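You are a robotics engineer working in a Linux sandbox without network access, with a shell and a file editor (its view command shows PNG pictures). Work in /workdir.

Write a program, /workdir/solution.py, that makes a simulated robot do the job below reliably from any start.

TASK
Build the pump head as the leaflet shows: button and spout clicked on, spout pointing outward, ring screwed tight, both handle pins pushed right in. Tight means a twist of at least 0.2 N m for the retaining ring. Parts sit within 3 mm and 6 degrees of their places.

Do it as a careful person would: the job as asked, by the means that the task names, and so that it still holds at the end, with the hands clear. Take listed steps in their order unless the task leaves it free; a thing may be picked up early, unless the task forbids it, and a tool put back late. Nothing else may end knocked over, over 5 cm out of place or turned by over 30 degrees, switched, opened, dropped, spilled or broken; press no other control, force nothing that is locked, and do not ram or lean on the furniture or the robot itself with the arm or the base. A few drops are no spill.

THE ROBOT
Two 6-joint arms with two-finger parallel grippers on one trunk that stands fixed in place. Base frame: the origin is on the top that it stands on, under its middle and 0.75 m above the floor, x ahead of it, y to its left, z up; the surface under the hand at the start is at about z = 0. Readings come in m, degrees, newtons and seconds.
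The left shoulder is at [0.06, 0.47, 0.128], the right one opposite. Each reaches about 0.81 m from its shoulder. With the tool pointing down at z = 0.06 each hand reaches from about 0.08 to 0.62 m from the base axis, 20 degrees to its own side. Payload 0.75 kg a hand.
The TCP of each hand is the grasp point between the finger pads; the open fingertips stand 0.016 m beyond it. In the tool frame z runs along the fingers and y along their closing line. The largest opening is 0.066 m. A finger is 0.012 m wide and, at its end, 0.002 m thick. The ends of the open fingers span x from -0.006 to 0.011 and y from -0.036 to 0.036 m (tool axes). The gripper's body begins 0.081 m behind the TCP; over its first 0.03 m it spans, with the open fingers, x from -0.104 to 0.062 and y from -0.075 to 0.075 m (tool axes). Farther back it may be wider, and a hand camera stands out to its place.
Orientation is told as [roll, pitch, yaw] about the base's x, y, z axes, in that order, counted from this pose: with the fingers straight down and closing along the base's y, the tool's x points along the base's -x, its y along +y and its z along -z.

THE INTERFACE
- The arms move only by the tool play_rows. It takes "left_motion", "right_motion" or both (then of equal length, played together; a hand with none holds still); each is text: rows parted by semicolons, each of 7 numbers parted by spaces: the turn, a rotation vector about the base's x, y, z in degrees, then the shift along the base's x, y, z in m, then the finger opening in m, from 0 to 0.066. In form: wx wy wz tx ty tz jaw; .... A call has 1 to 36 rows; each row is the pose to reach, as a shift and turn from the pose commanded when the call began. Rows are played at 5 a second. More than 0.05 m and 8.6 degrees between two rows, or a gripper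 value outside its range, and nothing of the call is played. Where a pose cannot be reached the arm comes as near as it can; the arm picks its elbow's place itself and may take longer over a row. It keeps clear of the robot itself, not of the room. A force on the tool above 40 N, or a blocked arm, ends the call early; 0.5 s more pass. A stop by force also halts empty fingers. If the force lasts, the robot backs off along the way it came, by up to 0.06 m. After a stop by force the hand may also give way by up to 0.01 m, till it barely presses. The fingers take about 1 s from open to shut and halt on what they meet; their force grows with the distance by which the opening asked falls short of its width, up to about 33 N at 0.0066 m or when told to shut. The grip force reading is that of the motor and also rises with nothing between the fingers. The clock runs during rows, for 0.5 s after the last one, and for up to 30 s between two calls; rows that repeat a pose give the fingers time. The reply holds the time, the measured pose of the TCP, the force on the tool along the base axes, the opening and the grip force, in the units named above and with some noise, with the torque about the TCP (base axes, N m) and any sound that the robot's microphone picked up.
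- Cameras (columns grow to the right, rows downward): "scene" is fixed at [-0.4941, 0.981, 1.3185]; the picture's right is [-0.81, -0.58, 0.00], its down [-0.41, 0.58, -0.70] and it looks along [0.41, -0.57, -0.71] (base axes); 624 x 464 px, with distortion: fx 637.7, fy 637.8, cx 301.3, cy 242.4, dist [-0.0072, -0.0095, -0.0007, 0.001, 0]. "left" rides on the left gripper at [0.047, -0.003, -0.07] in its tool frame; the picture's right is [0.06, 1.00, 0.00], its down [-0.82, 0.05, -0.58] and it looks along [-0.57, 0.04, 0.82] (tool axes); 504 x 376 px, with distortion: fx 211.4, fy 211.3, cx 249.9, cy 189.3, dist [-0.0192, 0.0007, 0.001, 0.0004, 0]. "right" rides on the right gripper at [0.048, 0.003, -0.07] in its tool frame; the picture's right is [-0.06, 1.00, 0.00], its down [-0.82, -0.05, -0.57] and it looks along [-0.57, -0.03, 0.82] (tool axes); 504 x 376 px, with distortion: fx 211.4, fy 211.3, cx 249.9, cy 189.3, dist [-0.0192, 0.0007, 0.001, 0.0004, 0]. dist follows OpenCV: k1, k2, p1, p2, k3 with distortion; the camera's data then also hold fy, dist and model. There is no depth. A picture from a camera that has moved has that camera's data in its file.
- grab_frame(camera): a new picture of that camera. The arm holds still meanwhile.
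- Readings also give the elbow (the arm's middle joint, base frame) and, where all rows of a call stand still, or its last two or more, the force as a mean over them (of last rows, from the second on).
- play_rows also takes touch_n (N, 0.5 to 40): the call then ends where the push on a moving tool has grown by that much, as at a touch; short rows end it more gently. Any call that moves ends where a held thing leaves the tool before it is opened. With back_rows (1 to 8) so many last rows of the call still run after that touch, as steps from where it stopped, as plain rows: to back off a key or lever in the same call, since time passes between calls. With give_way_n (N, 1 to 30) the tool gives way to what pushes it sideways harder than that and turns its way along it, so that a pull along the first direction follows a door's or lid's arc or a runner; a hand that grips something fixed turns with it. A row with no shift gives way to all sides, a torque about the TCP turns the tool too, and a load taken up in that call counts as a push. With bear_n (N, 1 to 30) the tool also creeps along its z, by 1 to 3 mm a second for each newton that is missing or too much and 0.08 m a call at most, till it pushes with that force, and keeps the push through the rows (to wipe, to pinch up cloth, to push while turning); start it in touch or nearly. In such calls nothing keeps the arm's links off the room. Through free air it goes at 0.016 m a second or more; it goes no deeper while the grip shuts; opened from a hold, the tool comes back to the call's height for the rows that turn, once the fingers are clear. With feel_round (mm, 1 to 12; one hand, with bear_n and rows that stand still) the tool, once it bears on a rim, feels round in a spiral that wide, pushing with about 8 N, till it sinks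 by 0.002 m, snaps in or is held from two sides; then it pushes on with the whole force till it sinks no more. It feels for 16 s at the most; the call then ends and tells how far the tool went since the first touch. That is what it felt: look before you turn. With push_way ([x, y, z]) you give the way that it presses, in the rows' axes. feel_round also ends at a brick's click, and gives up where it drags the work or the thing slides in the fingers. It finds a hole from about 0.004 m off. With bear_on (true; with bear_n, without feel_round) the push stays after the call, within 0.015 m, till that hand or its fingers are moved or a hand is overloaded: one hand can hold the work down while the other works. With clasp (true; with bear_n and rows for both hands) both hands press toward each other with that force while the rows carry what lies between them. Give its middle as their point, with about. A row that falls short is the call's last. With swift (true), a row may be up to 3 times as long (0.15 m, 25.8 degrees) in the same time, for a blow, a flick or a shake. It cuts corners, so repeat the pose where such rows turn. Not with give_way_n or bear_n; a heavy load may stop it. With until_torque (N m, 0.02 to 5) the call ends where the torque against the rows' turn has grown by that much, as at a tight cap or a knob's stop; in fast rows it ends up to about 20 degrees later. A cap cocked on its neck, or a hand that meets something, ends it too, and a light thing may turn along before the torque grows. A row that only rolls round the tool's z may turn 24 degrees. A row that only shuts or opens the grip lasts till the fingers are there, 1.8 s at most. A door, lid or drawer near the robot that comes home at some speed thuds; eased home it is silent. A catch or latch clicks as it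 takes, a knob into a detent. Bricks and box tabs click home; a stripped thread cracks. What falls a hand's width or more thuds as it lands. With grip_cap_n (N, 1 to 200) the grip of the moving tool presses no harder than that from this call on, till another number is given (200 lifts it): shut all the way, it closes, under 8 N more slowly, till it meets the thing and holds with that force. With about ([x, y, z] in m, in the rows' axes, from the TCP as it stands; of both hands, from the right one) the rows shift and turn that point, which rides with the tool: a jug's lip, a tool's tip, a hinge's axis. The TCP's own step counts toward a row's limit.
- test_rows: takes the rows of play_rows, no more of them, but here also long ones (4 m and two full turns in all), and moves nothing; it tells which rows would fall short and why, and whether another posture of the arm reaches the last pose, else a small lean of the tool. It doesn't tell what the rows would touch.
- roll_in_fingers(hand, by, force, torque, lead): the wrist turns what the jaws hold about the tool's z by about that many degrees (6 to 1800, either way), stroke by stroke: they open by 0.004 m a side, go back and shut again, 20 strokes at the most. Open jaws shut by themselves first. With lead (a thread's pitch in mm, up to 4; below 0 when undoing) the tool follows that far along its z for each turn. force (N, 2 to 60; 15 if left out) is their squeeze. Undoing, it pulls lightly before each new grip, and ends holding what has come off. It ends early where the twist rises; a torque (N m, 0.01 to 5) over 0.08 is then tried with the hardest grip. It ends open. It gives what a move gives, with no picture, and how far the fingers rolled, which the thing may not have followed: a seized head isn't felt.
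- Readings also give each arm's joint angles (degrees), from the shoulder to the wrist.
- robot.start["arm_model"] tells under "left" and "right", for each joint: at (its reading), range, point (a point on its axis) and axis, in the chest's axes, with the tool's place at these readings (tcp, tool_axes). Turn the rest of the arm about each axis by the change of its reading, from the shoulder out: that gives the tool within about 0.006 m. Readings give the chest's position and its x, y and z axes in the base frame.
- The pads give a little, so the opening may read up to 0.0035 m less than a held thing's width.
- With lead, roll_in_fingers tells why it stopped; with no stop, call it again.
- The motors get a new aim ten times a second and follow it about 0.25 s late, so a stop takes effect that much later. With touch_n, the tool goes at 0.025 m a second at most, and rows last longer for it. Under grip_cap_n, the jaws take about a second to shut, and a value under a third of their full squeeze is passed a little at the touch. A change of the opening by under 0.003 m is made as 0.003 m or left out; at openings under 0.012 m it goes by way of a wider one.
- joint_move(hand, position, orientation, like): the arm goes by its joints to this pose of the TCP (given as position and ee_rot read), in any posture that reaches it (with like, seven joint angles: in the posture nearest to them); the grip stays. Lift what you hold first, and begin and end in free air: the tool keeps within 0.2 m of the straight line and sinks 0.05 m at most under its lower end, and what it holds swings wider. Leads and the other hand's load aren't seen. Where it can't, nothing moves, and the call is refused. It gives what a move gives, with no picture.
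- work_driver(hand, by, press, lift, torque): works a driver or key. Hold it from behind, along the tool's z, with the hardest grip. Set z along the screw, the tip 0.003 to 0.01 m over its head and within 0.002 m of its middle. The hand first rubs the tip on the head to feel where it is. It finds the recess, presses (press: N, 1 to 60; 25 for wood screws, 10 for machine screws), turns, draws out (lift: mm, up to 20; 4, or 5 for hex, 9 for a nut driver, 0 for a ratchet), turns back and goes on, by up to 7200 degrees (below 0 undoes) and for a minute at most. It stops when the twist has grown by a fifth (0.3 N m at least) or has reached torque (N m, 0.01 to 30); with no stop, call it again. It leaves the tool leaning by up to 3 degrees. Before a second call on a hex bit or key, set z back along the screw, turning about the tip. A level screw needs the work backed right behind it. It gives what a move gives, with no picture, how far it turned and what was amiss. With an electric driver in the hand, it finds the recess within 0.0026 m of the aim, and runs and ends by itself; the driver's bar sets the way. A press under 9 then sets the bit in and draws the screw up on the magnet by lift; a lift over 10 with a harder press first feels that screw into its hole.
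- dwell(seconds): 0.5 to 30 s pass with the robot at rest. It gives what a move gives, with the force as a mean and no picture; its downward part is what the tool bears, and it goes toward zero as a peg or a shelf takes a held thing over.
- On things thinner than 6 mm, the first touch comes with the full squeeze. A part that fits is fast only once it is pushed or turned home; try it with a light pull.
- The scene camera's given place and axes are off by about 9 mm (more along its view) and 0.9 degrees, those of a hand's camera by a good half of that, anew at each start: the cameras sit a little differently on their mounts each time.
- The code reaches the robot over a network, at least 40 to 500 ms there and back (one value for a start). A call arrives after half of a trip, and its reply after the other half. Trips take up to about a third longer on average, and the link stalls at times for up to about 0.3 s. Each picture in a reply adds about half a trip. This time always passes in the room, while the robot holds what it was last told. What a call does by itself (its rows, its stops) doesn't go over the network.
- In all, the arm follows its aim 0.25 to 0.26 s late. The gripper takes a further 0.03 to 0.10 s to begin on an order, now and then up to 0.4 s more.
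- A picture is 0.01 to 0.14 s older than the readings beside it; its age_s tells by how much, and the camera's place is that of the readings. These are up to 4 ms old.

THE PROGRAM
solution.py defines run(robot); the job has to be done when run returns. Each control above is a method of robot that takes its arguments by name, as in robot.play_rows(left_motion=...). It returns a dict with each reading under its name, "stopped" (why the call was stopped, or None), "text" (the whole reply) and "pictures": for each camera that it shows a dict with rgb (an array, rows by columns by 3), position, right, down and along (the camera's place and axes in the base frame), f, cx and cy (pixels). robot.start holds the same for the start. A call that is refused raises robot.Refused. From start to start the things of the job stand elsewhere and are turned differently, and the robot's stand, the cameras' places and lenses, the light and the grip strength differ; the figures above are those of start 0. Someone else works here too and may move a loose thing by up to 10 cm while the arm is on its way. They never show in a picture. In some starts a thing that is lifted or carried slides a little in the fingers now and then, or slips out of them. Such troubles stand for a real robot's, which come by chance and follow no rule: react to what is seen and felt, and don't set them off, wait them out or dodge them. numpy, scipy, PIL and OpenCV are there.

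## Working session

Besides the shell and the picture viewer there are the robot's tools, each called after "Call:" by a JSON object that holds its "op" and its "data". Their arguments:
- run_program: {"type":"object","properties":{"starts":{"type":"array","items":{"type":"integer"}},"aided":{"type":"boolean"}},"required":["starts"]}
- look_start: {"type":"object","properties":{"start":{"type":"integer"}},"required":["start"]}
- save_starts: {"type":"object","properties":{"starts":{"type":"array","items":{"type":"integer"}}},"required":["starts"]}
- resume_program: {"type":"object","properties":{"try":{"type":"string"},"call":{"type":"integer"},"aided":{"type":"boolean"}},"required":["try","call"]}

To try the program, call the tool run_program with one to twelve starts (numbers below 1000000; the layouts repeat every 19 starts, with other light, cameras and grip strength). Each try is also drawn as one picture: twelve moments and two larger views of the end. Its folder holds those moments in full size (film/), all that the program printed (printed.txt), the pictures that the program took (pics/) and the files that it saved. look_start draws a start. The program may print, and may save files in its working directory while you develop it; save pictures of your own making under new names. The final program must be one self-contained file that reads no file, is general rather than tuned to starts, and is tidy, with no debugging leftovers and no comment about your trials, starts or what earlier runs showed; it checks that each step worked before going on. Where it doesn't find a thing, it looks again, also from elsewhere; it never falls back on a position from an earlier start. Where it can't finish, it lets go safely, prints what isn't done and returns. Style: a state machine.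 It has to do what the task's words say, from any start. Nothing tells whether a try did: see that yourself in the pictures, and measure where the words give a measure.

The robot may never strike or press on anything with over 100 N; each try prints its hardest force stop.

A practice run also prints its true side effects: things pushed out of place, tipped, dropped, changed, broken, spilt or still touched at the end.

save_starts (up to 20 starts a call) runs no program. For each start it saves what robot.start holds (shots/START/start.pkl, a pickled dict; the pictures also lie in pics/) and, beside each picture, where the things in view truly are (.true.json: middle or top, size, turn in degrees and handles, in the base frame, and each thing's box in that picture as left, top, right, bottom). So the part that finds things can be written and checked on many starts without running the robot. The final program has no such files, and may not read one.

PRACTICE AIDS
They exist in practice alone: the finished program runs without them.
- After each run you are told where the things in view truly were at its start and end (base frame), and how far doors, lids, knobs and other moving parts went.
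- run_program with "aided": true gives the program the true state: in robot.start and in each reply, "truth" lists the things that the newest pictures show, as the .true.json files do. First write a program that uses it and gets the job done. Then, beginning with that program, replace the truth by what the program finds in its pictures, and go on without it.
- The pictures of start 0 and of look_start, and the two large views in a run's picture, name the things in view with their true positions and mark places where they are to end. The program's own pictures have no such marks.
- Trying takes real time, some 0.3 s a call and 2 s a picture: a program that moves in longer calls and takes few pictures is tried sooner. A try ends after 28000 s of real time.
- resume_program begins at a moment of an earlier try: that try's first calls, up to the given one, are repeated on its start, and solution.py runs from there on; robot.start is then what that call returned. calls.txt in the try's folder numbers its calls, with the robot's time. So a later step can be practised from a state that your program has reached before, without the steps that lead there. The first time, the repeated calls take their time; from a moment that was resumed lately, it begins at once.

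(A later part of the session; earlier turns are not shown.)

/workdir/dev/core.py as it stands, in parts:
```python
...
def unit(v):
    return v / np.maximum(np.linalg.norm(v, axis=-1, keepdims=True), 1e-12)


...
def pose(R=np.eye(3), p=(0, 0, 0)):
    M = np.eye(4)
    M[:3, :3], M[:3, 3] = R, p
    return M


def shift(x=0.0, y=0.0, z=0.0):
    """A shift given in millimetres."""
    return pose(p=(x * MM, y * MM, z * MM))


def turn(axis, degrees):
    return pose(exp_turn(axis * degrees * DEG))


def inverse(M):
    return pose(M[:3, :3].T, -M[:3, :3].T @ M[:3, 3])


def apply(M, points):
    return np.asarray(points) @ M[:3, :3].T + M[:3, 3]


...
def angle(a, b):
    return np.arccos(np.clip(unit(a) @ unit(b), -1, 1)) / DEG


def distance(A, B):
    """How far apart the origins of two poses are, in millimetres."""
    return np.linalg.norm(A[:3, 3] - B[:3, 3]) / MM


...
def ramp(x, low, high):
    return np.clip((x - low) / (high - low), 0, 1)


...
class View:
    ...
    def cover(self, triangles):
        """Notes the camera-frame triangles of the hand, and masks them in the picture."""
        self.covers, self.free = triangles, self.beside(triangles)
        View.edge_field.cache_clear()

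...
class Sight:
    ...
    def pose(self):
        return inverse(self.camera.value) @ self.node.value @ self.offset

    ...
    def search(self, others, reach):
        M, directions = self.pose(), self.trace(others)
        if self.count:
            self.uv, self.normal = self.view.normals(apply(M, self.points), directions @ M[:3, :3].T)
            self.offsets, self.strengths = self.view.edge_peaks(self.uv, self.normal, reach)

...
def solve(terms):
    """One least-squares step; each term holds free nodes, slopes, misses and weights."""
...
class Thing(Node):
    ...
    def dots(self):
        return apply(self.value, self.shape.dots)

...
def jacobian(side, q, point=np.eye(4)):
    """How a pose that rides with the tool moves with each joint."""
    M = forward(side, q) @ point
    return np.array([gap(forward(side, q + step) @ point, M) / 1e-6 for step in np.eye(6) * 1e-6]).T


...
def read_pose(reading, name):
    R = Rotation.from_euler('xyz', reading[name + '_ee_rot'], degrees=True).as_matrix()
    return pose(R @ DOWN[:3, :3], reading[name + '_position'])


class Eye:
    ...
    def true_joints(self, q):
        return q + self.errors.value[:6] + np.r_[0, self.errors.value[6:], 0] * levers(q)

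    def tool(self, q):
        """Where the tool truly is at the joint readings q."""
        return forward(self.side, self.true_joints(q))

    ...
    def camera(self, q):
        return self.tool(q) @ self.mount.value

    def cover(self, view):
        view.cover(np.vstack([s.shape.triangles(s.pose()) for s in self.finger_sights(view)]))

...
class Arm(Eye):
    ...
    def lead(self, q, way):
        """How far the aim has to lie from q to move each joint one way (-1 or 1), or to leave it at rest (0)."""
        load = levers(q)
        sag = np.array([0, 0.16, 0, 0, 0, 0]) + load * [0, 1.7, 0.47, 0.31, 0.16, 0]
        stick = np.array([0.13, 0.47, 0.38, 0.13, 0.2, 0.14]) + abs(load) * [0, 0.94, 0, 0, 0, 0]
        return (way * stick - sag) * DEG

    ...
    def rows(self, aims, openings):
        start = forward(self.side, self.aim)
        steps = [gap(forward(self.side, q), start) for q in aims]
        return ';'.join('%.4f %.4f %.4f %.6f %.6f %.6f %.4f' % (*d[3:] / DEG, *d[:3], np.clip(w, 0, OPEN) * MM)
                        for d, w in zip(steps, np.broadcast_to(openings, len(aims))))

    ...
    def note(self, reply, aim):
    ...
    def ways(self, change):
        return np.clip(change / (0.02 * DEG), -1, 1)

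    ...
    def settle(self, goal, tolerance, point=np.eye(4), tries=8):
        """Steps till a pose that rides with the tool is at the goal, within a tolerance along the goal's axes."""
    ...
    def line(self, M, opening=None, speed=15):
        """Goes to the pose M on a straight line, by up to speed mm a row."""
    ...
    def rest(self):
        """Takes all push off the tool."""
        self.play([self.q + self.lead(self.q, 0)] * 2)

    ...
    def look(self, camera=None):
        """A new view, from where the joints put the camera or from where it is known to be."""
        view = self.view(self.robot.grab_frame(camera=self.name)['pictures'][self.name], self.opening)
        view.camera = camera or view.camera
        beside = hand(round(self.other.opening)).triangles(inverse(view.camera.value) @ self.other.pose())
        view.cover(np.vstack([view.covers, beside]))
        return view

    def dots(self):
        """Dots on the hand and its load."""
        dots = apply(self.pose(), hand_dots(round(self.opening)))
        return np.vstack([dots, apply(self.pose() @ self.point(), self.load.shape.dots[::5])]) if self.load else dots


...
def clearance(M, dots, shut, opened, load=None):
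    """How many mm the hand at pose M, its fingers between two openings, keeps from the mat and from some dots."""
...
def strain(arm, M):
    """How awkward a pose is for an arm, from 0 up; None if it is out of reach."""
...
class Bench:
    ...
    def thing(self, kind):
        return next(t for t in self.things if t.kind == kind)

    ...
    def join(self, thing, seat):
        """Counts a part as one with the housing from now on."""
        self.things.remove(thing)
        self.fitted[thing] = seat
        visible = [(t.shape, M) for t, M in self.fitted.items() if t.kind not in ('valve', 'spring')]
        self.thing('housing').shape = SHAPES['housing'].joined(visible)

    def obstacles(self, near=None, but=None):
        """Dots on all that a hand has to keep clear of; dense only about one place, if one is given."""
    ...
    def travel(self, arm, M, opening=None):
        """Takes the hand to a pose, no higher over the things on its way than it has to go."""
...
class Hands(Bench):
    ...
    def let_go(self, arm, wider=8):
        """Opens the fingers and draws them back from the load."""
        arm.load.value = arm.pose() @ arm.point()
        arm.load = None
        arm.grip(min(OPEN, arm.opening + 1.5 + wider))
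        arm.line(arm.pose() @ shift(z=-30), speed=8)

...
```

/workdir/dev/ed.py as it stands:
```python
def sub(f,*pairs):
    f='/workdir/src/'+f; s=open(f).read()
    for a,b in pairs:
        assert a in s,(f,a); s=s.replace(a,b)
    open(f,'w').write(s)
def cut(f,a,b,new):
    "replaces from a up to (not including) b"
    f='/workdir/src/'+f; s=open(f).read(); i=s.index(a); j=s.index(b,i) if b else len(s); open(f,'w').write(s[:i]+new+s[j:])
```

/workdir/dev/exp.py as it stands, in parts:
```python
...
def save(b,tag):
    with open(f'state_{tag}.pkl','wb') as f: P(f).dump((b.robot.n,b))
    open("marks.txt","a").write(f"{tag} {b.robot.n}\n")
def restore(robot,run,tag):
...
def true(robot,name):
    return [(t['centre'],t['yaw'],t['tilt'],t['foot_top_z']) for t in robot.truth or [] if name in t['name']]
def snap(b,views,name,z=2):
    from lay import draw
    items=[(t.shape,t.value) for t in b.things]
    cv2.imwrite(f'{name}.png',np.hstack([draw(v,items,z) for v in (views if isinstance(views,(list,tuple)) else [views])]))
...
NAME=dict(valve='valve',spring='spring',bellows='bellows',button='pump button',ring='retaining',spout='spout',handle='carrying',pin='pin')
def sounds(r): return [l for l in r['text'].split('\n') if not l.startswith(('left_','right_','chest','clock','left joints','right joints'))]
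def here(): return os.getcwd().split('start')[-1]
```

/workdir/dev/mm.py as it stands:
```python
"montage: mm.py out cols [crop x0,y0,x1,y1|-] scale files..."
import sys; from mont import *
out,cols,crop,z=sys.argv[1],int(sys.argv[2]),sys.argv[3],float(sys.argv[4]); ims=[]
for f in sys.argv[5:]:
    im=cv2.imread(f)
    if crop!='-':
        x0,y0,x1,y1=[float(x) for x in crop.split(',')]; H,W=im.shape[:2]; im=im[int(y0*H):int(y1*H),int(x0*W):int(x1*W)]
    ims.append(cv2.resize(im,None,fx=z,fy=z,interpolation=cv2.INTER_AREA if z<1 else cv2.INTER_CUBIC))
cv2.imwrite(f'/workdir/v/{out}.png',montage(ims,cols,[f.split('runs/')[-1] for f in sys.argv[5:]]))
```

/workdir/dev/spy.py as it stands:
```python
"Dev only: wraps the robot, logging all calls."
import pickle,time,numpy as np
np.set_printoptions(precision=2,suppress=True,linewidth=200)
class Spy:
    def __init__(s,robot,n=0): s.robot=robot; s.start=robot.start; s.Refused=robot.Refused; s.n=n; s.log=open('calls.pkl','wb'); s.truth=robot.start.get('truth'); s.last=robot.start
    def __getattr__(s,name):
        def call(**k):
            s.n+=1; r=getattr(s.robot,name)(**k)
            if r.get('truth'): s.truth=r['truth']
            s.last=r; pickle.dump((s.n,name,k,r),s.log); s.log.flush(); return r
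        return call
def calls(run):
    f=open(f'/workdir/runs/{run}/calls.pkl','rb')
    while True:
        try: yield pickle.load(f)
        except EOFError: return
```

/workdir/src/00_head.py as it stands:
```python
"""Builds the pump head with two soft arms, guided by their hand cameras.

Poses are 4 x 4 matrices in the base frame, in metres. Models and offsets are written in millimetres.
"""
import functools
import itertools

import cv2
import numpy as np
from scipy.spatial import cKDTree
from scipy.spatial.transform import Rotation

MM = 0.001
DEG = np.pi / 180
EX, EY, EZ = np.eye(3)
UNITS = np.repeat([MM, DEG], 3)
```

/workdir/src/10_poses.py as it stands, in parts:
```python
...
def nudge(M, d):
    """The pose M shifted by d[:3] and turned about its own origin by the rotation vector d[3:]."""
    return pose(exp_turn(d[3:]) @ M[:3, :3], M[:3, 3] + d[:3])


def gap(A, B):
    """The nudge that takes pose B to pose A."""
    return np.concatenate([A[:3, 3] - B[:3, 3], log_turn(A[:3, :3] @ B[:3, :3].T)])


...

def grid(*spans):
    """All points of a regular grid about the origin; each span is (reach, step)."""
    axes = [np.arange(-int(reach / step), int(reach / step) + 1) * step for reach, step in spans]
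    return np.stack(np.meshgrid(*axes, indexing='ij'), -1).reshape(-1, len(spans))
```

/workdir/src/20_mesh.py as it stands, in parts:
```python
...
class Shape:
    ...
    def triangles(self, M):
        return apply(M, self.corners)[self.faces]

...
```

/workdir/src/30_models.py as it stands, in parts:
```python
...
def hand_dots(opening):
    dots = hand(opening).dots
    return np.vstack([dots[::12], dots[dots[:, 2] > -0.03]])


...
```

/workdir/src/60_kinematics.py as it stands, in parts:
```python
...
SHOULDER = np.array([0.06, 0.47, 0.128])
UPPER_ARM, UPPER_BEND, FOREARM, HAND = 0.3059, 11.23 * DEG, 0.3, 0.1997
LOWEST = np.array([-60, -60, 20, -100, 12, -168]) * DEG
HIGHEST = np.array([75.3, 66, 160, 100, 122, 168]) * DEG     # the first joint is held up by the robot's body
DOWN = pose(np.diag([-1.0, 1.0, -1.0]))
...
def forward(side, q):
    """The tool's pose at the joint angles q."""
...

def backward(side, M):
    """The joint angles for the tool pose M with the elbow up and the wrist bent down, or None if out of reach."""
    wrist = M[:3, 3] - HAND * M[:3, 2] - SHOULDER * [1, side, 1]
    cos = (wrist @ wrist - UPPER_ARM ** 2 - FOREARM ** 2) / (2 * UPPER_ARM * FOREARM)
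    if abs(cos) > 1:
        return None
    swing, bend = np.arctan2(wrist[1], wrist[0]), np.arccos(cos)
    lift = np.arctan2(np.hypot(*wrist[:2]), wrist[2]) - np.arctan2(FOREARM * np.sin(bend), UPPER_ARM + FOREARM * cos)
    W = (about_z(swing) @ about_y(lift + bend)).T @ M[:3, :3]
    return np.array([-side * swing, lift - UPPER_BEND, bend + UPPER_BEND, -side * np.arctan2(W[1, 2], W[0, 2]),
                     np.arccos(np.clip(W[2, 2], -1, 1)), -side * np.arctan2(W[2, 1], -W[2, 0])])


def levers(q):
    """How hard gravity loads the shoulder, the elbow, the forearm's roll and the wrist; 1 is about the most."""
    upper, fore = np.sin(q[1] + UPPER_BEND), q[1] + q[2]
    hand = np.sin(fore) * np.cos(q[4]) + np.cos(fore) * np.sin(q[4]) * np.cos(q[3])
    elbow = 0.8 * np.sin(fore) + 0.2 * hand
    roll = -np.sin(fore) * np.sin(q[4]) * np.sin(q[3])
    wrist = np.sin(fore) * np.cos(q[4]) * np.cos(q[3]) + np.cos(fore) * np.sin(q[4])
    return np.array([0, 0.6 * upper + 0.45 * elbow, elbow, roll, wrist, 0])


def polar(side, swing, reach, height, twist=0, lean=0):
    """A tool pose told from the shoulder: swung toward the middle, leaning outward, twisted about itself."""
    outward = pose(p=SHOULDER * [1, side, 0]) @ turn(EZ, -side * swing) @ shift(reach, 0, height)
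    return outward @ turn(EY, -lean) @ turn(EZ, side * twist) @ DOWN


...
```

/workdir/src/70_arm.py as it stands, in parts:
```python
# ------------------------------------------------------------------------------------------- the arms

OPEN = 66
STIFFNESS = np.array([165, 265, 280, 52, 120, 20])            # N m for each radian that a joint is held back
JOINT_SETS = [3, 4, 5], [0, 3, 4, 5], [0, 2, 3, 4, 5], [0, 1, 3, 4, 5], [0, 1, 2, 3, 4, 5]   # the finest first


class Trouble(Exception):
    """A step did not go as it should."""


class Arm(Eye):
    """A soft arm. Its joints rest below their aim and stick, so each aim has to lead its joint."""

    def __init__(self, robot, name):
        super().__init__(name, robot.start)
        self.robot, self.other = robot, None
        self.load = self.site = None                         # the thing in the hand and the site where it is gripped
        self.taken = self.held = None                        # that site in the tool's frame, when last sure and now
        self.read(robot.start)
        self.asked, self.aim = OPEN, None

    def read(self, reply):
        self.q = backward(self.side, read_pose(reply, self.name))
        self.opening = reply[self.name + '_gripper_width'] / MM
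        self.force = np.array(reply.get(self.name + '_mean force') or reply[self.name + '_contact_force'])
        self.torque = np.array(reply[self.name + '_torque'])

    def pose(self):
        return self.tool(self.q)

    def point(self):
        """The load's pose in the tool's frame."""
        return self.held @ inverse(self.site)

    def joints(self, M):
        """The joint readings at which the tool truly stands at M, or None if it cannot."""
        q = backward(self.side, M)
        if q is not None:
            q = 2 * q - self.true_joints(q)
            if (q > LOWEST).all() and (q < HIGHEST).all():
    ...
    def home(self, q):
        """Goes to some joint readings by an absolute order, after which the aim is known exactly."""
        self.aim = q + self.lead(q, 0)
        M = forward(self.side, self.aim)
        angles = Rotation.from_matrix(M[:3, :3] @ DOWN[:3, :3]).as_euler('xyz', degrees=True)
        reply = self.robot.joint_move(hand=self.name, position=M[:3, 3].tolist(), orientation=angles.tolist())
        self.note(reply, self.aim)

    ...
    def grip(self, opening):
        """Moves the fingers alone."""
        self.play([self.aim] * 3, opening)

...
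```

Call:
{"op": "resume_program", "data": {"try": "029_start4", "call": 325, "aided": true}}

```text
start 4: the program ran to its end; ended at 691 s after 60 calls; force stops 0; side effects: pump handle is still touched; pump pin is still touched; picture: runs/030_start4/film.png
truly, at the start (base frame, m): pump housing middle [0.251, 0.019, 0.027], turned -162.0 degrees; air valve middle [0.448, 0.151, 0.017], turned 93.0 degrees; pump spring middle [0.443, 0.255, 0.017], turned -100.0 degrees; pump bellows middle [0.189, -0.279, 0.023], turned 105.0 degrees; carrying handle middle [0.376, -0.186, 0.008], turned 180.0 degrees; handle pin middle [0.366, 0.246, 0.016], turned 93.0 degrees; handle pin middle [0.366, 0.171, 0.016], turned 93.0 degrees; pump button middle [0.148, -0.152, 0.009], turned 45.0 degrees; retaining ring middle [0.289, -0.298, 0.01], turned 61.0 degrees; pouring spout middle [0.224, 0.321, 0.007], turned 3.0 degrees; leaflet middle [0.607, -0.027, 0.133], turned -93.0 degrees
truly, at the end (base frame, m): pump housing middle [0.231, -0.012, 0.027], turned -146.0 degrees; carrying handle middle [0.25, -0.04, 0.036], turned -146.0 degrees; handle pin middle [0.273, 0.016, 0.036], turned -159.0 degrees; handle pin middle [0.366, 0.171, 0.016], turned 93.0 degrees; pump button middle [0.231, -0.012, 0.067], turned 31.0 degrees; retaining ring middle [0.231, -0.012, 0.059], turned 61.0 degrees; pouring spout middle [0.224, 0.321, 0.007], turned 3.0 degrees; leaflet middle [0.607, -0.027, 0.133], turned -93.0 degrees
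-4 33 [-4.52  0.32 31.08  0.11  0.43 -0.08] [0.47 0.46 0.58 0.56] ([0.234, -0.011, 0.027], -145.0) [([0.255, -0.042, 0.039], -145.0, 1, [0.031, 0.047])]
-4 28.5 [-4.57  0.38 28.33  0.6   0.26  0.35] [0.46 0.47 0.57 0.47] ([0.233, -0.011, 0.027], -145.0) [([0.254, -0.042, 0.036], -145.0, 1, [0.028, 0.044])]
2.5 28 [ 0.18 -0.37 27.81 -1.21  0.26  0.06] [0.47 0.48 0.55 0.51] ([0.233, -0.01, 0.027], -145.0) [([0.251, -0.037, 0.036], -145.0, 1, [0.028, 0.044])]
5.410813645967055 left [ 0.91  0.   -0.42] [-0.35 -0.24 -0.91]
11.6 0.31201684593315815 [ 0.48  0.    0.52 -0.03  0.14 -0.18]
123.82285920805225 0.5137962477706212 [([0.233, -0.01, 0.027], -145.0, 0, [0.0, 0.054])]
[-1.08  0.51 43.03 -0.08 -0.1   0.01] [0.54 0.5  0.32 0.42]
  calls 4 off [ 0.21  0.17 27.81  0.65 -0.28  0.19] [0.51 0.51 0.34 0.42] [([0.294, 0.032, 0.035], -155.0, 91, [0.029, 0.042]), ([0.366, 0.171, 0.016], 93.0, 91, [0.01, 0.023])]
21 [ 0.75 -0.75 20.64 -0.5  -0.37 -0.22] [0.57 0.51 0.41 0.43] [ 3.2 -2.6  0.9] [] ([0.233, -0.01, 0.027], -145.0) ([0.289, 0.028, 0.035], 54.0, 90, [0.029, 0.041])
15 [ 0.05 -0.17 15.1  -0.77  0.74  0.14] [0.56 0.53 0.44 0.43] [ 2.4 -1.5 -1. ] [] ([0.233, -0.01, 0.027], -145.0) ([0.284, 0.024, 0.036], 152.0, 90, [0.029, 0.042])
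9 [0.16 0.33 9.49 0.28 0.92 0.11] [0.47 0.51 0.42 0.47] [ 1.  -0.7 -0.6] [] ([0.233, -0.011, 0.027], -146.0) ([0.28, 0.02, 0.036], -166.0, 91, [0.029, 0.043])
5 [ 0.81 -1.06  6.26 -1.14 -0.17  0.15] [0.5  0.49 0.57 0.57] [ 2.6 -2.8 -1.2] [] ([0.232, -0.011, 0.027], -146.0) ([0.277, 0.018, 0.035], -178.0, 91, [0.029, 0.042])
1 [ 0.66  0.02  2.63  0.7  -0.43  0.12] [0.5  0.49 0.44 0.36] [-1.4  1.4 -1.4] [] ([0.231, -0.012, 0.027], -146.0) ([0.273, 0.016, 0.036], -159.0, 92, [0.029, 0.043])
```

```bash
cd /workdir/dev; python3 mm.py a 1 0,0,1,0.62 0.6 ../runs/030_start4/offered.png ../runs/030_start4/in15.png ../runs/030_start4/in1.png
```

```text
(no output)
```

View /workdir/v/a.png

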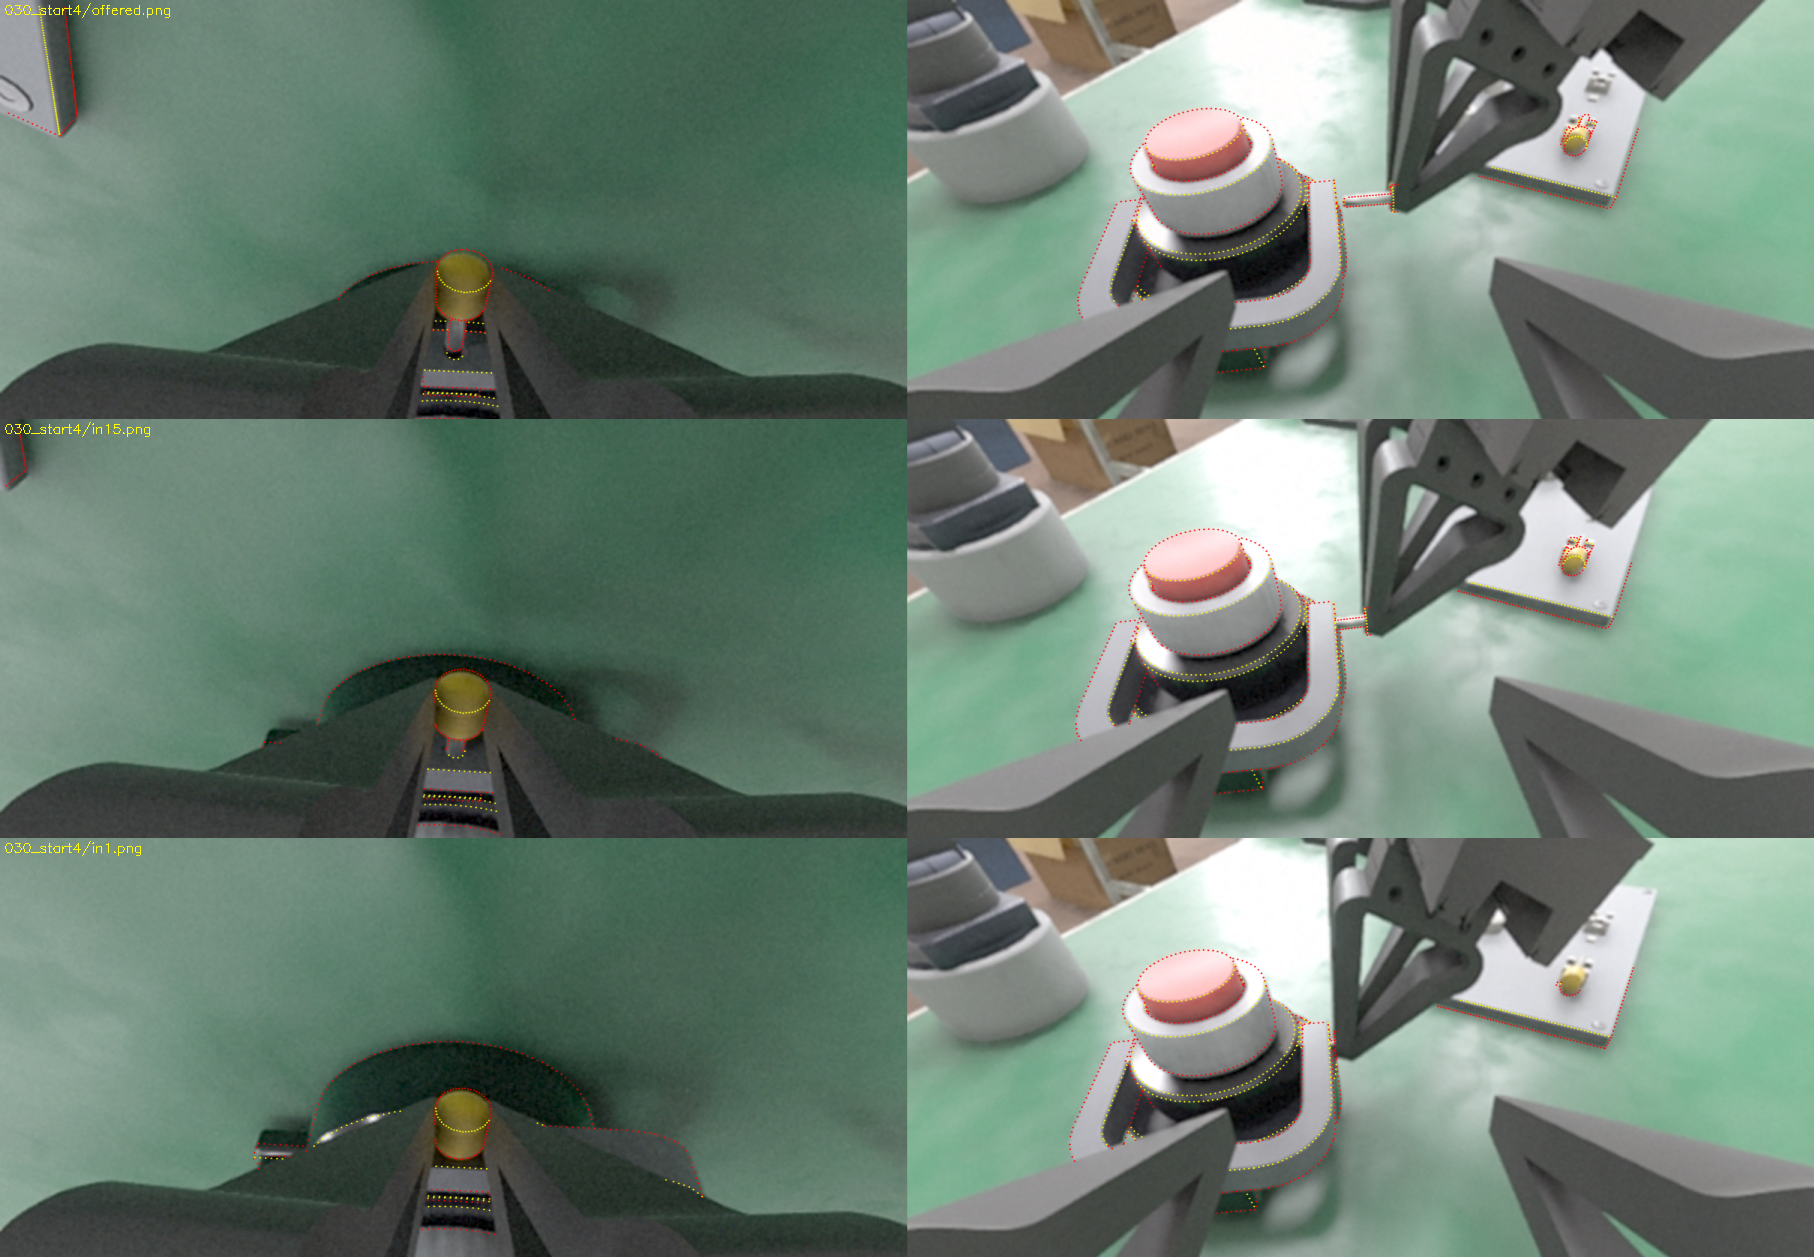

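```bash
cd /workdir; cat runs/030_start4/marks.txt
cat > solution.py <<'E'
import sys; sys.path.insert(0,'/workdir/dev')
from exp import *
def pressing(self, force, point, rows=4):
    q, slopes = self.q, jacobian(self.side, self.true_joints(self.q), point)
    twist = slopes[:3].T @ force
    way = self.ways(np.linalg.solve(slopes, np.r_[unit(force) * 2 * MM, 0, 0, 0]))
    return [q + self.lead(q, way) + twist / STIFFNESS * min(1, k / rows) for k in range(rows + 3)]
def run(robot):
    robot=Spy(robot); b=restore(robot,f'030_start{here()}','pin_in'); h=b.thing('housing'); arm=[a for a in b.arms if a.load][0]; th=arm.load; seat=b.seat
    b.let_go(arm); b.join(th,seat@shift(z=2.6)); TIP=shift(-1.9,0,16)
    def at(s,y): return h.value@turn(EZ,90*s)@shift(y,0,35.3)@turn(EY,32)@turn(EZ,180)@DOWN@inverse(TIP)
    sides={arm:(-1,67.6),arm.other:(1,54)}
    for a,(s,y) in sides.items():
        b.travel(a,at(s,y+22)@shift(z=-15),40); v=a.look(); b.fit(h,[v],6,[0,-2,2]); snap(b,v,a.name,2); print(a.name,h.score,a.q/DEG)
        a.line(at(s,y+5),0); a.settle(at(s,y+3),[1,1,1,3,3,3]); a.goal=at(s,y-0.5)
    for a in sides: a.line(a.goal,speed=2)
    save(b,'pinch')
    for F in (5,10,14,18,22,26):
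        aims={a:pressing(a,-F*s*h.value[:3,1],TIP) for a,(s,y) in sides.items()}
        r=robot.play_rows(**{a.name+'_motion':a.rows(x,0) for a,x in aims.items()})
        for a,x in aims.items(): a.note(r,x[-1])
        d=distance(*[a.pose()@TIP for a in sides]); f=[a.force for a in sides]
        for a in sides: a.rest()
        v=arm.look(); p,H=true(robot,'handle pin'),true(robot,'housing')
        print(F,'%.1f'%d,*f,sounds(r),'rest %.1f'%distance(*[a.pose()@TIP for a in sides]),p[:1],H[0][:2])
    for a,(s,y) in sides.items(): a.line(a.pose()@shift(8,0,-30),40); v=a.look(); b.fit(h,[v],8); snap(b,v,a.name+'_end',2)
    print(true(robot,'handle pin'),true(robot,'housing')); save(b,'pin1')
E
```

```text
handle 336
pin_offered 370
pin_in 385
```

Call:
{"op": "resume_program", "data": {"try": "030_start4", "call": 385, "aided": true}}

```text
start 4: the program crashed; ended at 701 s after 6 calls; force stops 0; side effects: pump pin is still touched; picture: runs/031_start4/film.png
truly, at the start (base frame, m): pump housing middle [0.251, 0.019, 0.027], turned -162.0 degrees; air valve middle [0.448, 0.151, 0.017], turned 93.0 degrees; pump spring middle [0.443, 0.255, 0.017], turned -100.0 degrees; pump bellows middle [0.189, -0.279, 0.023], turned 105.0 degrees; carrying handle middle [0.376, -0.186, 0.008], turned 180.0 degrees; handle pin middle [0.366, 0.246, 0.016], turned 93.0 degrees; handle pin middle [0.366, 0.171, 0.016], turned 93.0 degrees; pump button middle [0.148, -0.152, 0.009], turned 45.0 degrees; retaining ring middle [0.289, -0.298, 0.01], turned 61.0 degrees; pouring spout middle [0.224, 0.321, 0.007], turned 3.0 degrees; leaflet middle [0.607, -0.027, 0.133], turned -93.0 degrees
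truly, at the end (base frame, m): pump housing middle [0.231, -0.012, 0.027], turned -146.0 degrees; carrying handle middle [0.25, -0.04, 0.036], turned -146.0 degrees; handle pin middle [0.272, 0.015, 0.035], turned -141.0 degrees; handle pin middle [0.366, 0.171, 0.016], turned 93.0 degrees; pump button middle [0.231, -0.013, 0.067], turned 31.0 degrees; retaining ring middle [0.231, -0.012, 0.059], turned 61.0 degrees; pouring spout middle [0.224, 0.321, 0.007], turned 3.0 degrees; leaflet middle [0.607, -0.027, 0.133], turned -93.0 degrees
left 0.5080432855484578 [  45.54   36.56   73.21   33.37   81.05 -111.38]
Traceback (most recent call last):
  File "solution.py", line 14, in run
    b.travel(a,at(s,y+22)@shift(z=-15),40); v=a.look(); b.fit(h,[v],6,[0,-2,2]); snap(b,v,a.name,2); print(a.name,h.score,a.q/DEG)
    ~~~~~~~~^^^^^^^^^^^^^^^^^^^^^^^^^^^^^^
  File "/workdir/dev/core.py", line 1310, in travel
    raise Trouble(f'the {arm.name} arm cannot reach there')
core.Trouble: the right arm cannot reach there
```

```bash
cd /workdir; cat > solution.py <<'E'
import sys; sys.path.insert(0,'/workdir/dev')
from exp import *
def pressing(self, force, point, rows=4):
    q, slopes = self.q, jacobian(self.side, self.true_joints(self.q), point)
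    twist = slopes[:3].T @ force
    way = self.ways(np.linalg.solve(slopes, np.r_[unit(force) * 2 * MM, 0, 0, 0]))
    return [q + self.lead(q, way) + twist / STIFFNESS * min(1, k / rows) for k in range(rows + 3)]
TIP_CORNERS = np.array([(x, y, 16) for x in (-1.9, 7.9) for y in (-2, 2)])
POSTURES=[turn(EZ,a)@turn(EY,l)@turn(EZ,s)@DOWN for a in range(0,360,15) for l in (0,15,30,40,50) for s in range(0,360,45)]
def fingertip(arm,at,n,dots):
    options=[]
    for R in POSTURES:
        if -R[:3,2]@n>0.48:
            w=np.exp(-TIP_CORNERS@R[:3,:3].T@n-np.max(-TIP_CORNERS@R[:3,:3].T@n)); tip=shift(*(w@TIP_CORNERS/w.sum()))
            M=pose(p=at)@R@inverse(tip); c=strain(arm,M)
            if c is not None: options.append((c+(angle(R[:3,2],-n)/60)**2+(angle(R[:3,2],-EZ)/40)**2+abs(R[:3,1]@n),M,tip))
    for c,M,tip in sorted(options,key=lambda o:o[0]):
        if clearance(pose(p=n*5*MM)@M,dots,0,0)>2.5: return c,inverse(pose(p=at))@M,tip
def run(robot):
    robot=Spy(robot); b=restore(robot,f'030_start{here()}','pin_in'); h=b.thing('housing'); arm=[a for a in b.arms if a.load][0]; th=arm.load; seat=b.seat
    b.let_go(arm); b.join(th,seat@shift(z=2.6))
    def at(s,y): return apply(h.value,[0,s*y*MM,0.0353])
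    sides={arm.other:(1,54),arm:(-1,67.6)}
    for a,(s,y) in sides.items():
        c,R,a.tip=fingertip(a,at(s,y),s*h.value[:3,1],np.vstack([b.obstacles(at(s,y))]+[a.other.dots()]*(a is arm))); print(c,R[:3,2],R[:3,0],a.tip[:3,3]/MM)
        b.travel(a,pose(p=at(s,y+20))@R@shift(z=-15),40); v=a.look(); b.fit(h,[v],6,[0,-2,2]); snap(b,v,a.name,2); print(a.name,h.score,a.q/DEG)
        a.line(pose(p=at(s,y+6))@R,0); a.settle(pose(p=at(s,y+3))@R,[1,1,1,3,3,3]); a.goal=pose(p=at(s,y-0.5))@R
    for a in sides: a.line(a.goal,speed=2)
    save(b,'pinch')
    for F in (5,10,14,18,22,26):
        aims={a:pressing(a,-F*s*h.value[:3,1],a.tip) for a,(s,y) in sides.items()}
        r=robot.play_rows(**{a.name+'_motion':a.rows(x,0) for a,x in aims.items()})
        for a,x in aims.items(): a.note(r,x[-1])
        d=distance(*[a.pose()@a.tip for a in sides]); f=[a.force for a in sides]
        for a in sides: a.rest()
        v=arm.look(); p,H=true(robot,'handle pin'),true(robot,'housing')
        print(F,'%.1f'%d,*f,sounds(r),'rest %.1f'%distance(*[a.pose()@a.tip for a in sides]),p[:1],H[:1])
    for a,(s,y) in sides.items(): a.line(pose(p=s*h.value[:3,1]*0.01)@a.pose()@shift(0,0,-25),40); v=a.look(); b.fit(h,[v],8); snap(b,v,a.name+'_end',2)
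    print(true(robot,'handle pin'),true(robot,'housing')); save(b,'pin1')
E
```

```text
(no output)
```

Call:
{"op": "resume_program", "data": {"try": "030_start4", "call": 385, "aided": true}}

```text
start 4: the program crashed; ended at 694 s after 2 calls; force stops 0; side effects: none; picture: runs/032_start4/film.png
truly, at the start (base frame, m): pump housing middle [0.251, 0.019, 0.027], turned -162.0 degrees; air valve middle [0.448, 0.151, 0.017], turned 93.0 degrees; pump spring middle [0.443, 0.255, 0.017], turned -100.0 degrees; pump bellows middle [0.189, -0.279, 0.023], turned 105.0 degrees; carrying handle middle [0.376, -0.186, 0.008], turned 180.0 degrees; handle pin middle [0.366, 0.246, 0.016], turned 93.0 degrees; handle pin middle [0.366, 0.171, 0.016], turned 93.0 degrees; pump button middle [0.148, -0.152, 0.009], turned 45.0 degrees; retaining ring middle [0.289, -0.298, 0.01], turned 61.0 degrees; pouring spout middle [0.224, 0.321, 0.007], turned 3.0 degrees; leaflet middle [0.607, -0.027, 0.133], turned -93.0 degrees
truly, at the end (base frame, m): pump housing middle [0.231, -0.012, 0.027], turned -146.0 degrees; carrying handle middle [0.25, -0.04, 0.036], turned -146.0 degrees; handle pin middle [0.274, 0.016, 0.035], turned -143.0 degrees; handle pin middle [0.366, 0.171, 0.016], turned 93.0 degrees; pump button middle [0.231, -0.013, 0.067], turned 31.0 degrees; retaining ring middle [0.231, -0.012, 0.059], turned 61.0 degrees; pouring spout middle [0.224, 0.321, 0.007], turned 3.0 degrees; leaflet middle [0.607, -0.027, 0.133], turned -93.0 degrees
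Traceback (most recent call last):
  File "solution.py", line 25, in run
    c,R,a.tip=fingertip(a,at(s,y),s*h.value[:3,1],np.vstack([b.obstacles(at(s,y))]+[a.other.dots()]*(a is arm))); print(c,R[:3,2],R[:3,0],a.tip[:3,3]/MM)
    ^^^^^^^^^
TypeError: cannot unpack non-iterable NoneType object
```

```bash
cd /workdir/dev; export OMP_NUM_THREADS=1 OPENBLAS_NUM_THREADS=1; python3 - <<'E'
from ed import *
sub('00_head.py',("import functools\n","import collections\nimport functools\n"))
sub('10_poses.py',("def grid(*spans):",'''def cheapest(costs, extra):
    """The least of some costs, once extra(k), which is slow and never below 0, is added; and its number k."""
    best = np.inf, None
    for k in np.argsort(costs):
        if costs[k] >= best[0]:
            break
        best = min(best, (costs[k] + extra(k), k), key=first)
    return best


def first(option):
    return option[0]


def grid(*spans):'''))
cut('60_kinematics.py',"def backward(side, M):","def polar(",'''def backward(side, M):
    """The joint angles for one or many tool poses, the elbow up and the wrist bent down; NaN if out of reach."""
    x, y, z = (M[..., :3, 3] - HAND * M[..., :3, 2] - SHOULDER * [1, side, 1]).T
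    cos = (x * x + y * y + z * z - UPPER_ARM ** 2 - FOREARM ** 2) / (2 * UPPER_ARM * FOREARM)
    swing, bend = np.arctan2(y, x), np.arccos(np.where(abs(cos) < 1, cos, np.nan))
    lift = np.arctan2(np.hypot(x, y), z) - np.arctan2(FOREARM * np.sin(bend), UPPER_ARM + FOREARM * cos)
    s, c, S, C = np.sin(swing), np.cos(swing), np.sin(lift + bend), np.cos(lift + bend)
    W = np.einsum('ij...,...jk->ik...', [[c * C, s * C, -S], [-s, c, 0 * s], [c * S, s * S, C]], M[..., :3, :3])
    return np.array([-side * swing, lift - UPPER_BEND, bend + UPPER_BEND, -side * np.arctan2(W[1, 2], W[0, 2]),
                     np.arccos(np.clip(W[2, 2], -1, 1)), -side * np.arctan2(W[2, 1], -W[2, 0])]).T


def levers(q):
    """How hard gravity loads the shoulder, the elbow, the forearm's roll and the wrist; 1 is about the most."""
    q = q.T
    upper, fore = np.sin(q[1] + UPPER_BEND), q[1] + q[2]
    hand = np.sin(fore) * np.cos(q[4]) + np.cos(fore) * np.sin(q[4]) * np.cos(q[3])
    elbow = 0.8 * np.sin(fore) + 0.2 * hand
    roll = -np.sin(fore) * np.sin(q[4]) * np.sin(q[3])
    wrist = np.sin(fore) * np.cos(q[4]) * np.cos(q[3]) + np.cos(fore) * np.sin(q[4])
    return np.array([0 * roll, 0.6 * upper + 0.45 * elbow, elbow, roll, wrist, 0 * roll]).T


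''')
open('/workdir/src/70_arm.py','w').write('''# ------------------------------------------------------------------------------------------- the arms

OPEN = 66
STIFFNESS = np.array([165, 265, 280, 52, 120, 20])            # N m for each radian that a joint is held back
JOINT_SETS = [3, 4, 5], [0, 3, 4, 5], [0, 2, 3, 4, 5], [0, 1, 3, 4, 5], [0, 1, 2, 3, 4, 5]   # the finest first


class Trouble(Exception):
    """A step did not go as it should."""


class Lost(Trouble):
    """A thing is not where it was thought to be."""

    def __init__(self, thing):
        super().__init__(f'the {thing.kind} is not where it was')
        thing.lost = True


class Arm(Eye):
    """A soft arm. Its joints rest below their aim and stick, so each aim has to lead its joint."""

    def __init__(self, robot, name):
        super().__init__(name, robot.start)
        self.robot, self.other = robot, None
        self.load = self.grip = None                         # the thing in the hand and the grip on it
        self.taken = self.held = None                        # the grip's site in the tool's frame, when last sure and now
        self.asked, self.aim, self.clicks = OPEN, None, 0
        self.read(robot.start)

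    def read(self, reply):
        self.q = backward(self.side, read_pose(reply, self.name))
        self.opening = reply[self.name + '_gripper_width'] / MM
        self.force = np.array(reply.get(self.name + '_mean force') or reply[self.name + '_contact_force'])
        self.torque = np.array(reply[self.name + '_torque'])

    def pose(self):
        return self.tool(self.q)

    def point(self):
        """The load's pose in the tool's frame."""
        return self.held @ inverse(self.grip.site)

    def dots(self):
        """Dots on the hand and its load."""
        dots = apply(self.pose(), hand_dots(round(self.opening)))
        return np.vstack([dots, apply(self.pose() @ self.point(), self.load.shape.dots[::5])]) if self.load else dots

    def look(self, camera=None):
        """A new view, from where the joints put the camera or from where it is known to be."""
        view = self.view(self.robot.grab_frame(camera=self.name)['pictures'][self.name], self.opening)
        view.camera = camera or view.camera
        beside = hand(round(self.other.opening)).triangles(inverse(view.camera.value) @ self.other.pose())
        view.cover(np.vstack([view.covers, beside]))
        return view

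    # ---- reach

    def readings(self, M):
        """The joint readings at which the tool truly stands at one or many poses, and their room in degrees."""
        q = backward(self.side, M)
        q = 2 * q - self.true_joints(q)
        return q, np.minimum(q - LOWEST, HIGHEST - q) / DEG

    def joints(self, M):
        q, room = self.readings(M)
        return q if (room > 0).all() else None

    def strain(self, M):
        """How awkward one or many poses are, from 0 up; endless if out of reach."""
        q, room = self.readings(M)
        near_ends = ramp(room, np.array([4, 5, 35, 30, 15, 25]), 0) @ [2, 1, 3, 1, 1, 1]
        return np.where((room > [1, 1, 12, 2, 2, 2]).all(-1), near_ends + 0.5 * levers(q)[..., 1], np.inf)

    # ---- orders

    def lead(self, q, way):
        """How far the aim has to lie from q to move each joint one way (-1 or 1), or to leave it at rest (0)."""
        load = levers(q)
        sag = np.array([0, 0.16, 0, 0, 0, 0]) + load * [0, 1.7, 0.47, 0.31, 0.16, 0]
        stick = np.array([0.13, 0.47, 0.38, 0.13, 0.2, 0.14]) + abs(load) * [0, 0.94, 0, 0, 0, 0]
        return (way * stick - sag) * DEG

    def home(self, q):
        """Goes to some joint readings by an absolute order, after which the aim is known exactly."""
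        aim = q + self.lead(q, 0)
        M = forward(self.side, aim)
        angles = Rotation.from_matrix(M[:3, :3] @ DOWN[:3, :3]).as_euler('xyz', degrees=True)
        self.note(self.robot.joint_move(hand=self.name, position=M[:3, 3].tolist(), orientation=angles.tolist()), aim)

    def rows(self, aims):
        start = forward(self.side, self.aim)
        steps = [gap(forward(self.side, q), start) for q in aims]
        return ';'.join('%.4f %.4f %.4f %.6f %.6f %.6f %.4f' % (*d[3:] / DEG, *d[:3], self.asked * MM) for d in steps)

    def play(self, aims, opening=None, others=None, **options):
        """Sends the aims as rows of one call, with the other arm's if there are any."""
        self.asked = self.asked if opening is None else min(opening, OPEN)
        orders = {self: aims, self.other: others} if others else {self: aims}
        reply = self.robot.play_rows(**{arm.name + '_motion': arm.rows(a) for arm, a in orders.items()}, **options)
        self.other.read(reply)
        for arm, a in orders.items():
            arm.note(reply, a[-1])
        self.clicks += len(re.findall('snap|click', reply['text']))
        if self.load and ('left the tool' in str(reply['stopped']) or self.opening < 0.4 * self.grip.width):
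            raise Lost(self.drop())
        if reply['stopped']:
            raise Trouble(f"the {self.name} arm was stopped: {reply['stopped']}")

    def note(self, reply, aim):
        self.read(reply)
        if reply['stopped']:
            self.aim = self.q.copy()
        elif re.search('out of reach|f[ae]ll short', reply['text']):
            self.aim = self.q + self.lead(self.q, 0)
        else:
            self.aim = np.array(aim)

    def drop(self):
        """Notes that the load has left the hand, and where; returns it."""
        thing, self.load = self.load, None
        thing.value = self.pose() @ self.point()
        return thing

    # ---- moves

    def step(self, change, rows=1):
        """Moves the joints by a small change and leaves them at rest."""
        q, way = self.q, ways(change)
        aims = [q + change * k / rows + self.lead(q, way) for k in [*range(rows + 1), rows, rows]]
        self.play(aims + [q + change + self.lead(q, 0)])

    def settle(self, goal, tolerance, point=np.eye(4), tries=8):
        """Steps till a pose that rides with the tool is at the goal, within a tolerance along the goal's axes."""
        scale = np.kron(np.eye(2), goal[:3, :3].T) / (UNITS * tolerance)[:, None]
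        extra = np.zeros(6)
        for _ in range(tries):
            miss = scale @ gap(goal, self.pose() @ point)
            if abs(miss).max() < 1:
                return
            slopes = scale @ jacobian(self.side, self.true_joints(self.q), point)
            for joints in JOINT_SETS:
                change = np.zeros(6)
                change[joints] = np.linalg.lstsq(slopes[:, joints], miss, rcond=None)[0]
                if abs(miss - slopes @ change).max() < 0.75:
                    break
            if abs(change).max() > 12 * DEG:
                raise Trouble(f'the {self.name} arm is far from its goal')
            before = self.q
            self.step(change + extra * ways(change), 1 + int(abs(change).max() / (2 * DEG)))
            stuck = (change != 0) & (abs(self.q - before) < 0.04 * DEG)
            extra = np.where(stuck, np.minimum(extra + 0.07 * DEG, 0.3 * DEG), 0)

    def follow(self, path, opening=None, **options):
        """Plays a path of joint readings and leaves the joints at rest."""
        path = np.array([self.q, *path])
        way = ways(np.diff(path, axis=0))
        aims = [q + self.lead(q, w) for q, w in zip([*path, path[-1], path[-1]], [way[0], *way, way[-1], 0])]
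        for part in np.array_split(aims, (len(aims) + 13) // 14):
            self.play(part, opening, **options)

    def swing(self, *corners, opening=None):
        """Goes through some joint readings, from each to the next on the shortest way of the joints."""
        self.follow(joint_path([self.q, *corners]), opening, swift=True)

    def line(self, M, opening=None, speed=15):
        """Goes to the pose M on a straight line, by up to speed mm a row."""
        start = self.pose()
        d = gap(M, start)
        rows = int(1.3 * max(np.linalg.norm(d[:3]) / MM / speed, np.linalg.norm(d[3:]) / DEG / 5)) + 1
        path, room = self.readings(np.array([nudge(start, d * f) for f in eased(rows)]))
        if not (room > -0.8).all():
            raise Trouble(f'the {self.name} arm cannot reach there')
        self.follow(path, opening)

    def pushing(self, force, point):
        """Aims that build up a force (N, base axes) at a pose that rides with the tool, and keep it a while."""
        q, slopes = self.q, jacobian(self.side, self.true_joints(self.q), point)
        way = ways(np.linalg.solve(slopes, np.r_[unit(force) * 2 * MM, 0, 0, 0]))
        return [q + self.lead(q, way) + slopes[:3].T @ force / STIFFNESS * min(1, k / 5) for k in range(8)]

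    def easing(self):
        """Aims that take all push off the tool."""
        return list(np.linspace(self.aim, self.q + self.lead(self.q, 0), 4)[1:])

    def fingers(self, opening):
        """Moves the fingers alone."""
        self.play([self.aim] * 3, opening)


def ways(change):
    return np.clip(change / (0.02 * DEG), -1, 1)


def joint_path(corners):
    """The rows of joint readings on a way through some corners, slower at each of them."""
    path = []
    for a, b in zip(corners, corners[1:]):
        turned = np.abs(b - a) / DEG
        if turned.max() > 0.01:
            rows = int(max(turned @ [0.21, 0.21, 0.17, 0.08, 0.08, 0], turned.sum() / 11)) + 2
            path += [a + (b - a) * f for f in eased(rows)]
    return path or corners[-1:]


def eased(n):
    """n fractions of a way, with a soft start and a soft end."""
    t = np.arange(1, n + 1) / n
    return t - 0.6 * np.sin(2 * np.pi * t) / (2 * np.pi)
''')
sub('00_head.py',("import itertools\n","import itertools\nimport re\n"))
E
python3 - <<'E'
from spy import *
import glob,collections,re
c=collections.Counter()
for f in sorted(glob.glob('/workdir/runs/*/calls.pkl')):
    run=f.split('/')[-2]
    if run[:3] in('012','016','017','018','022','023','024','025','026'):
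        for n,name,k,r in calls(run):
            if name in('play_rows','joint_move'):
                for l in r['text'].split('\n'):
                    if not l.startswith(('left_','right_','chest','clock','left joints','right joints')): c[re.sub(r'[\d.]+','#',l)[:230]]+=1
for l,n in c.most_common(): print(n,l)
E
grep -h -i "out of reach\|short" /workdir/runs/0{09,10}_*/printed.txt | head -3
```

```text
1 the right tool went since the first touch: [#, -#, #]
1 heard: snap
1 stopped in row # (left hand): the held thing left the tool; the commanded pose is now the measured one
```

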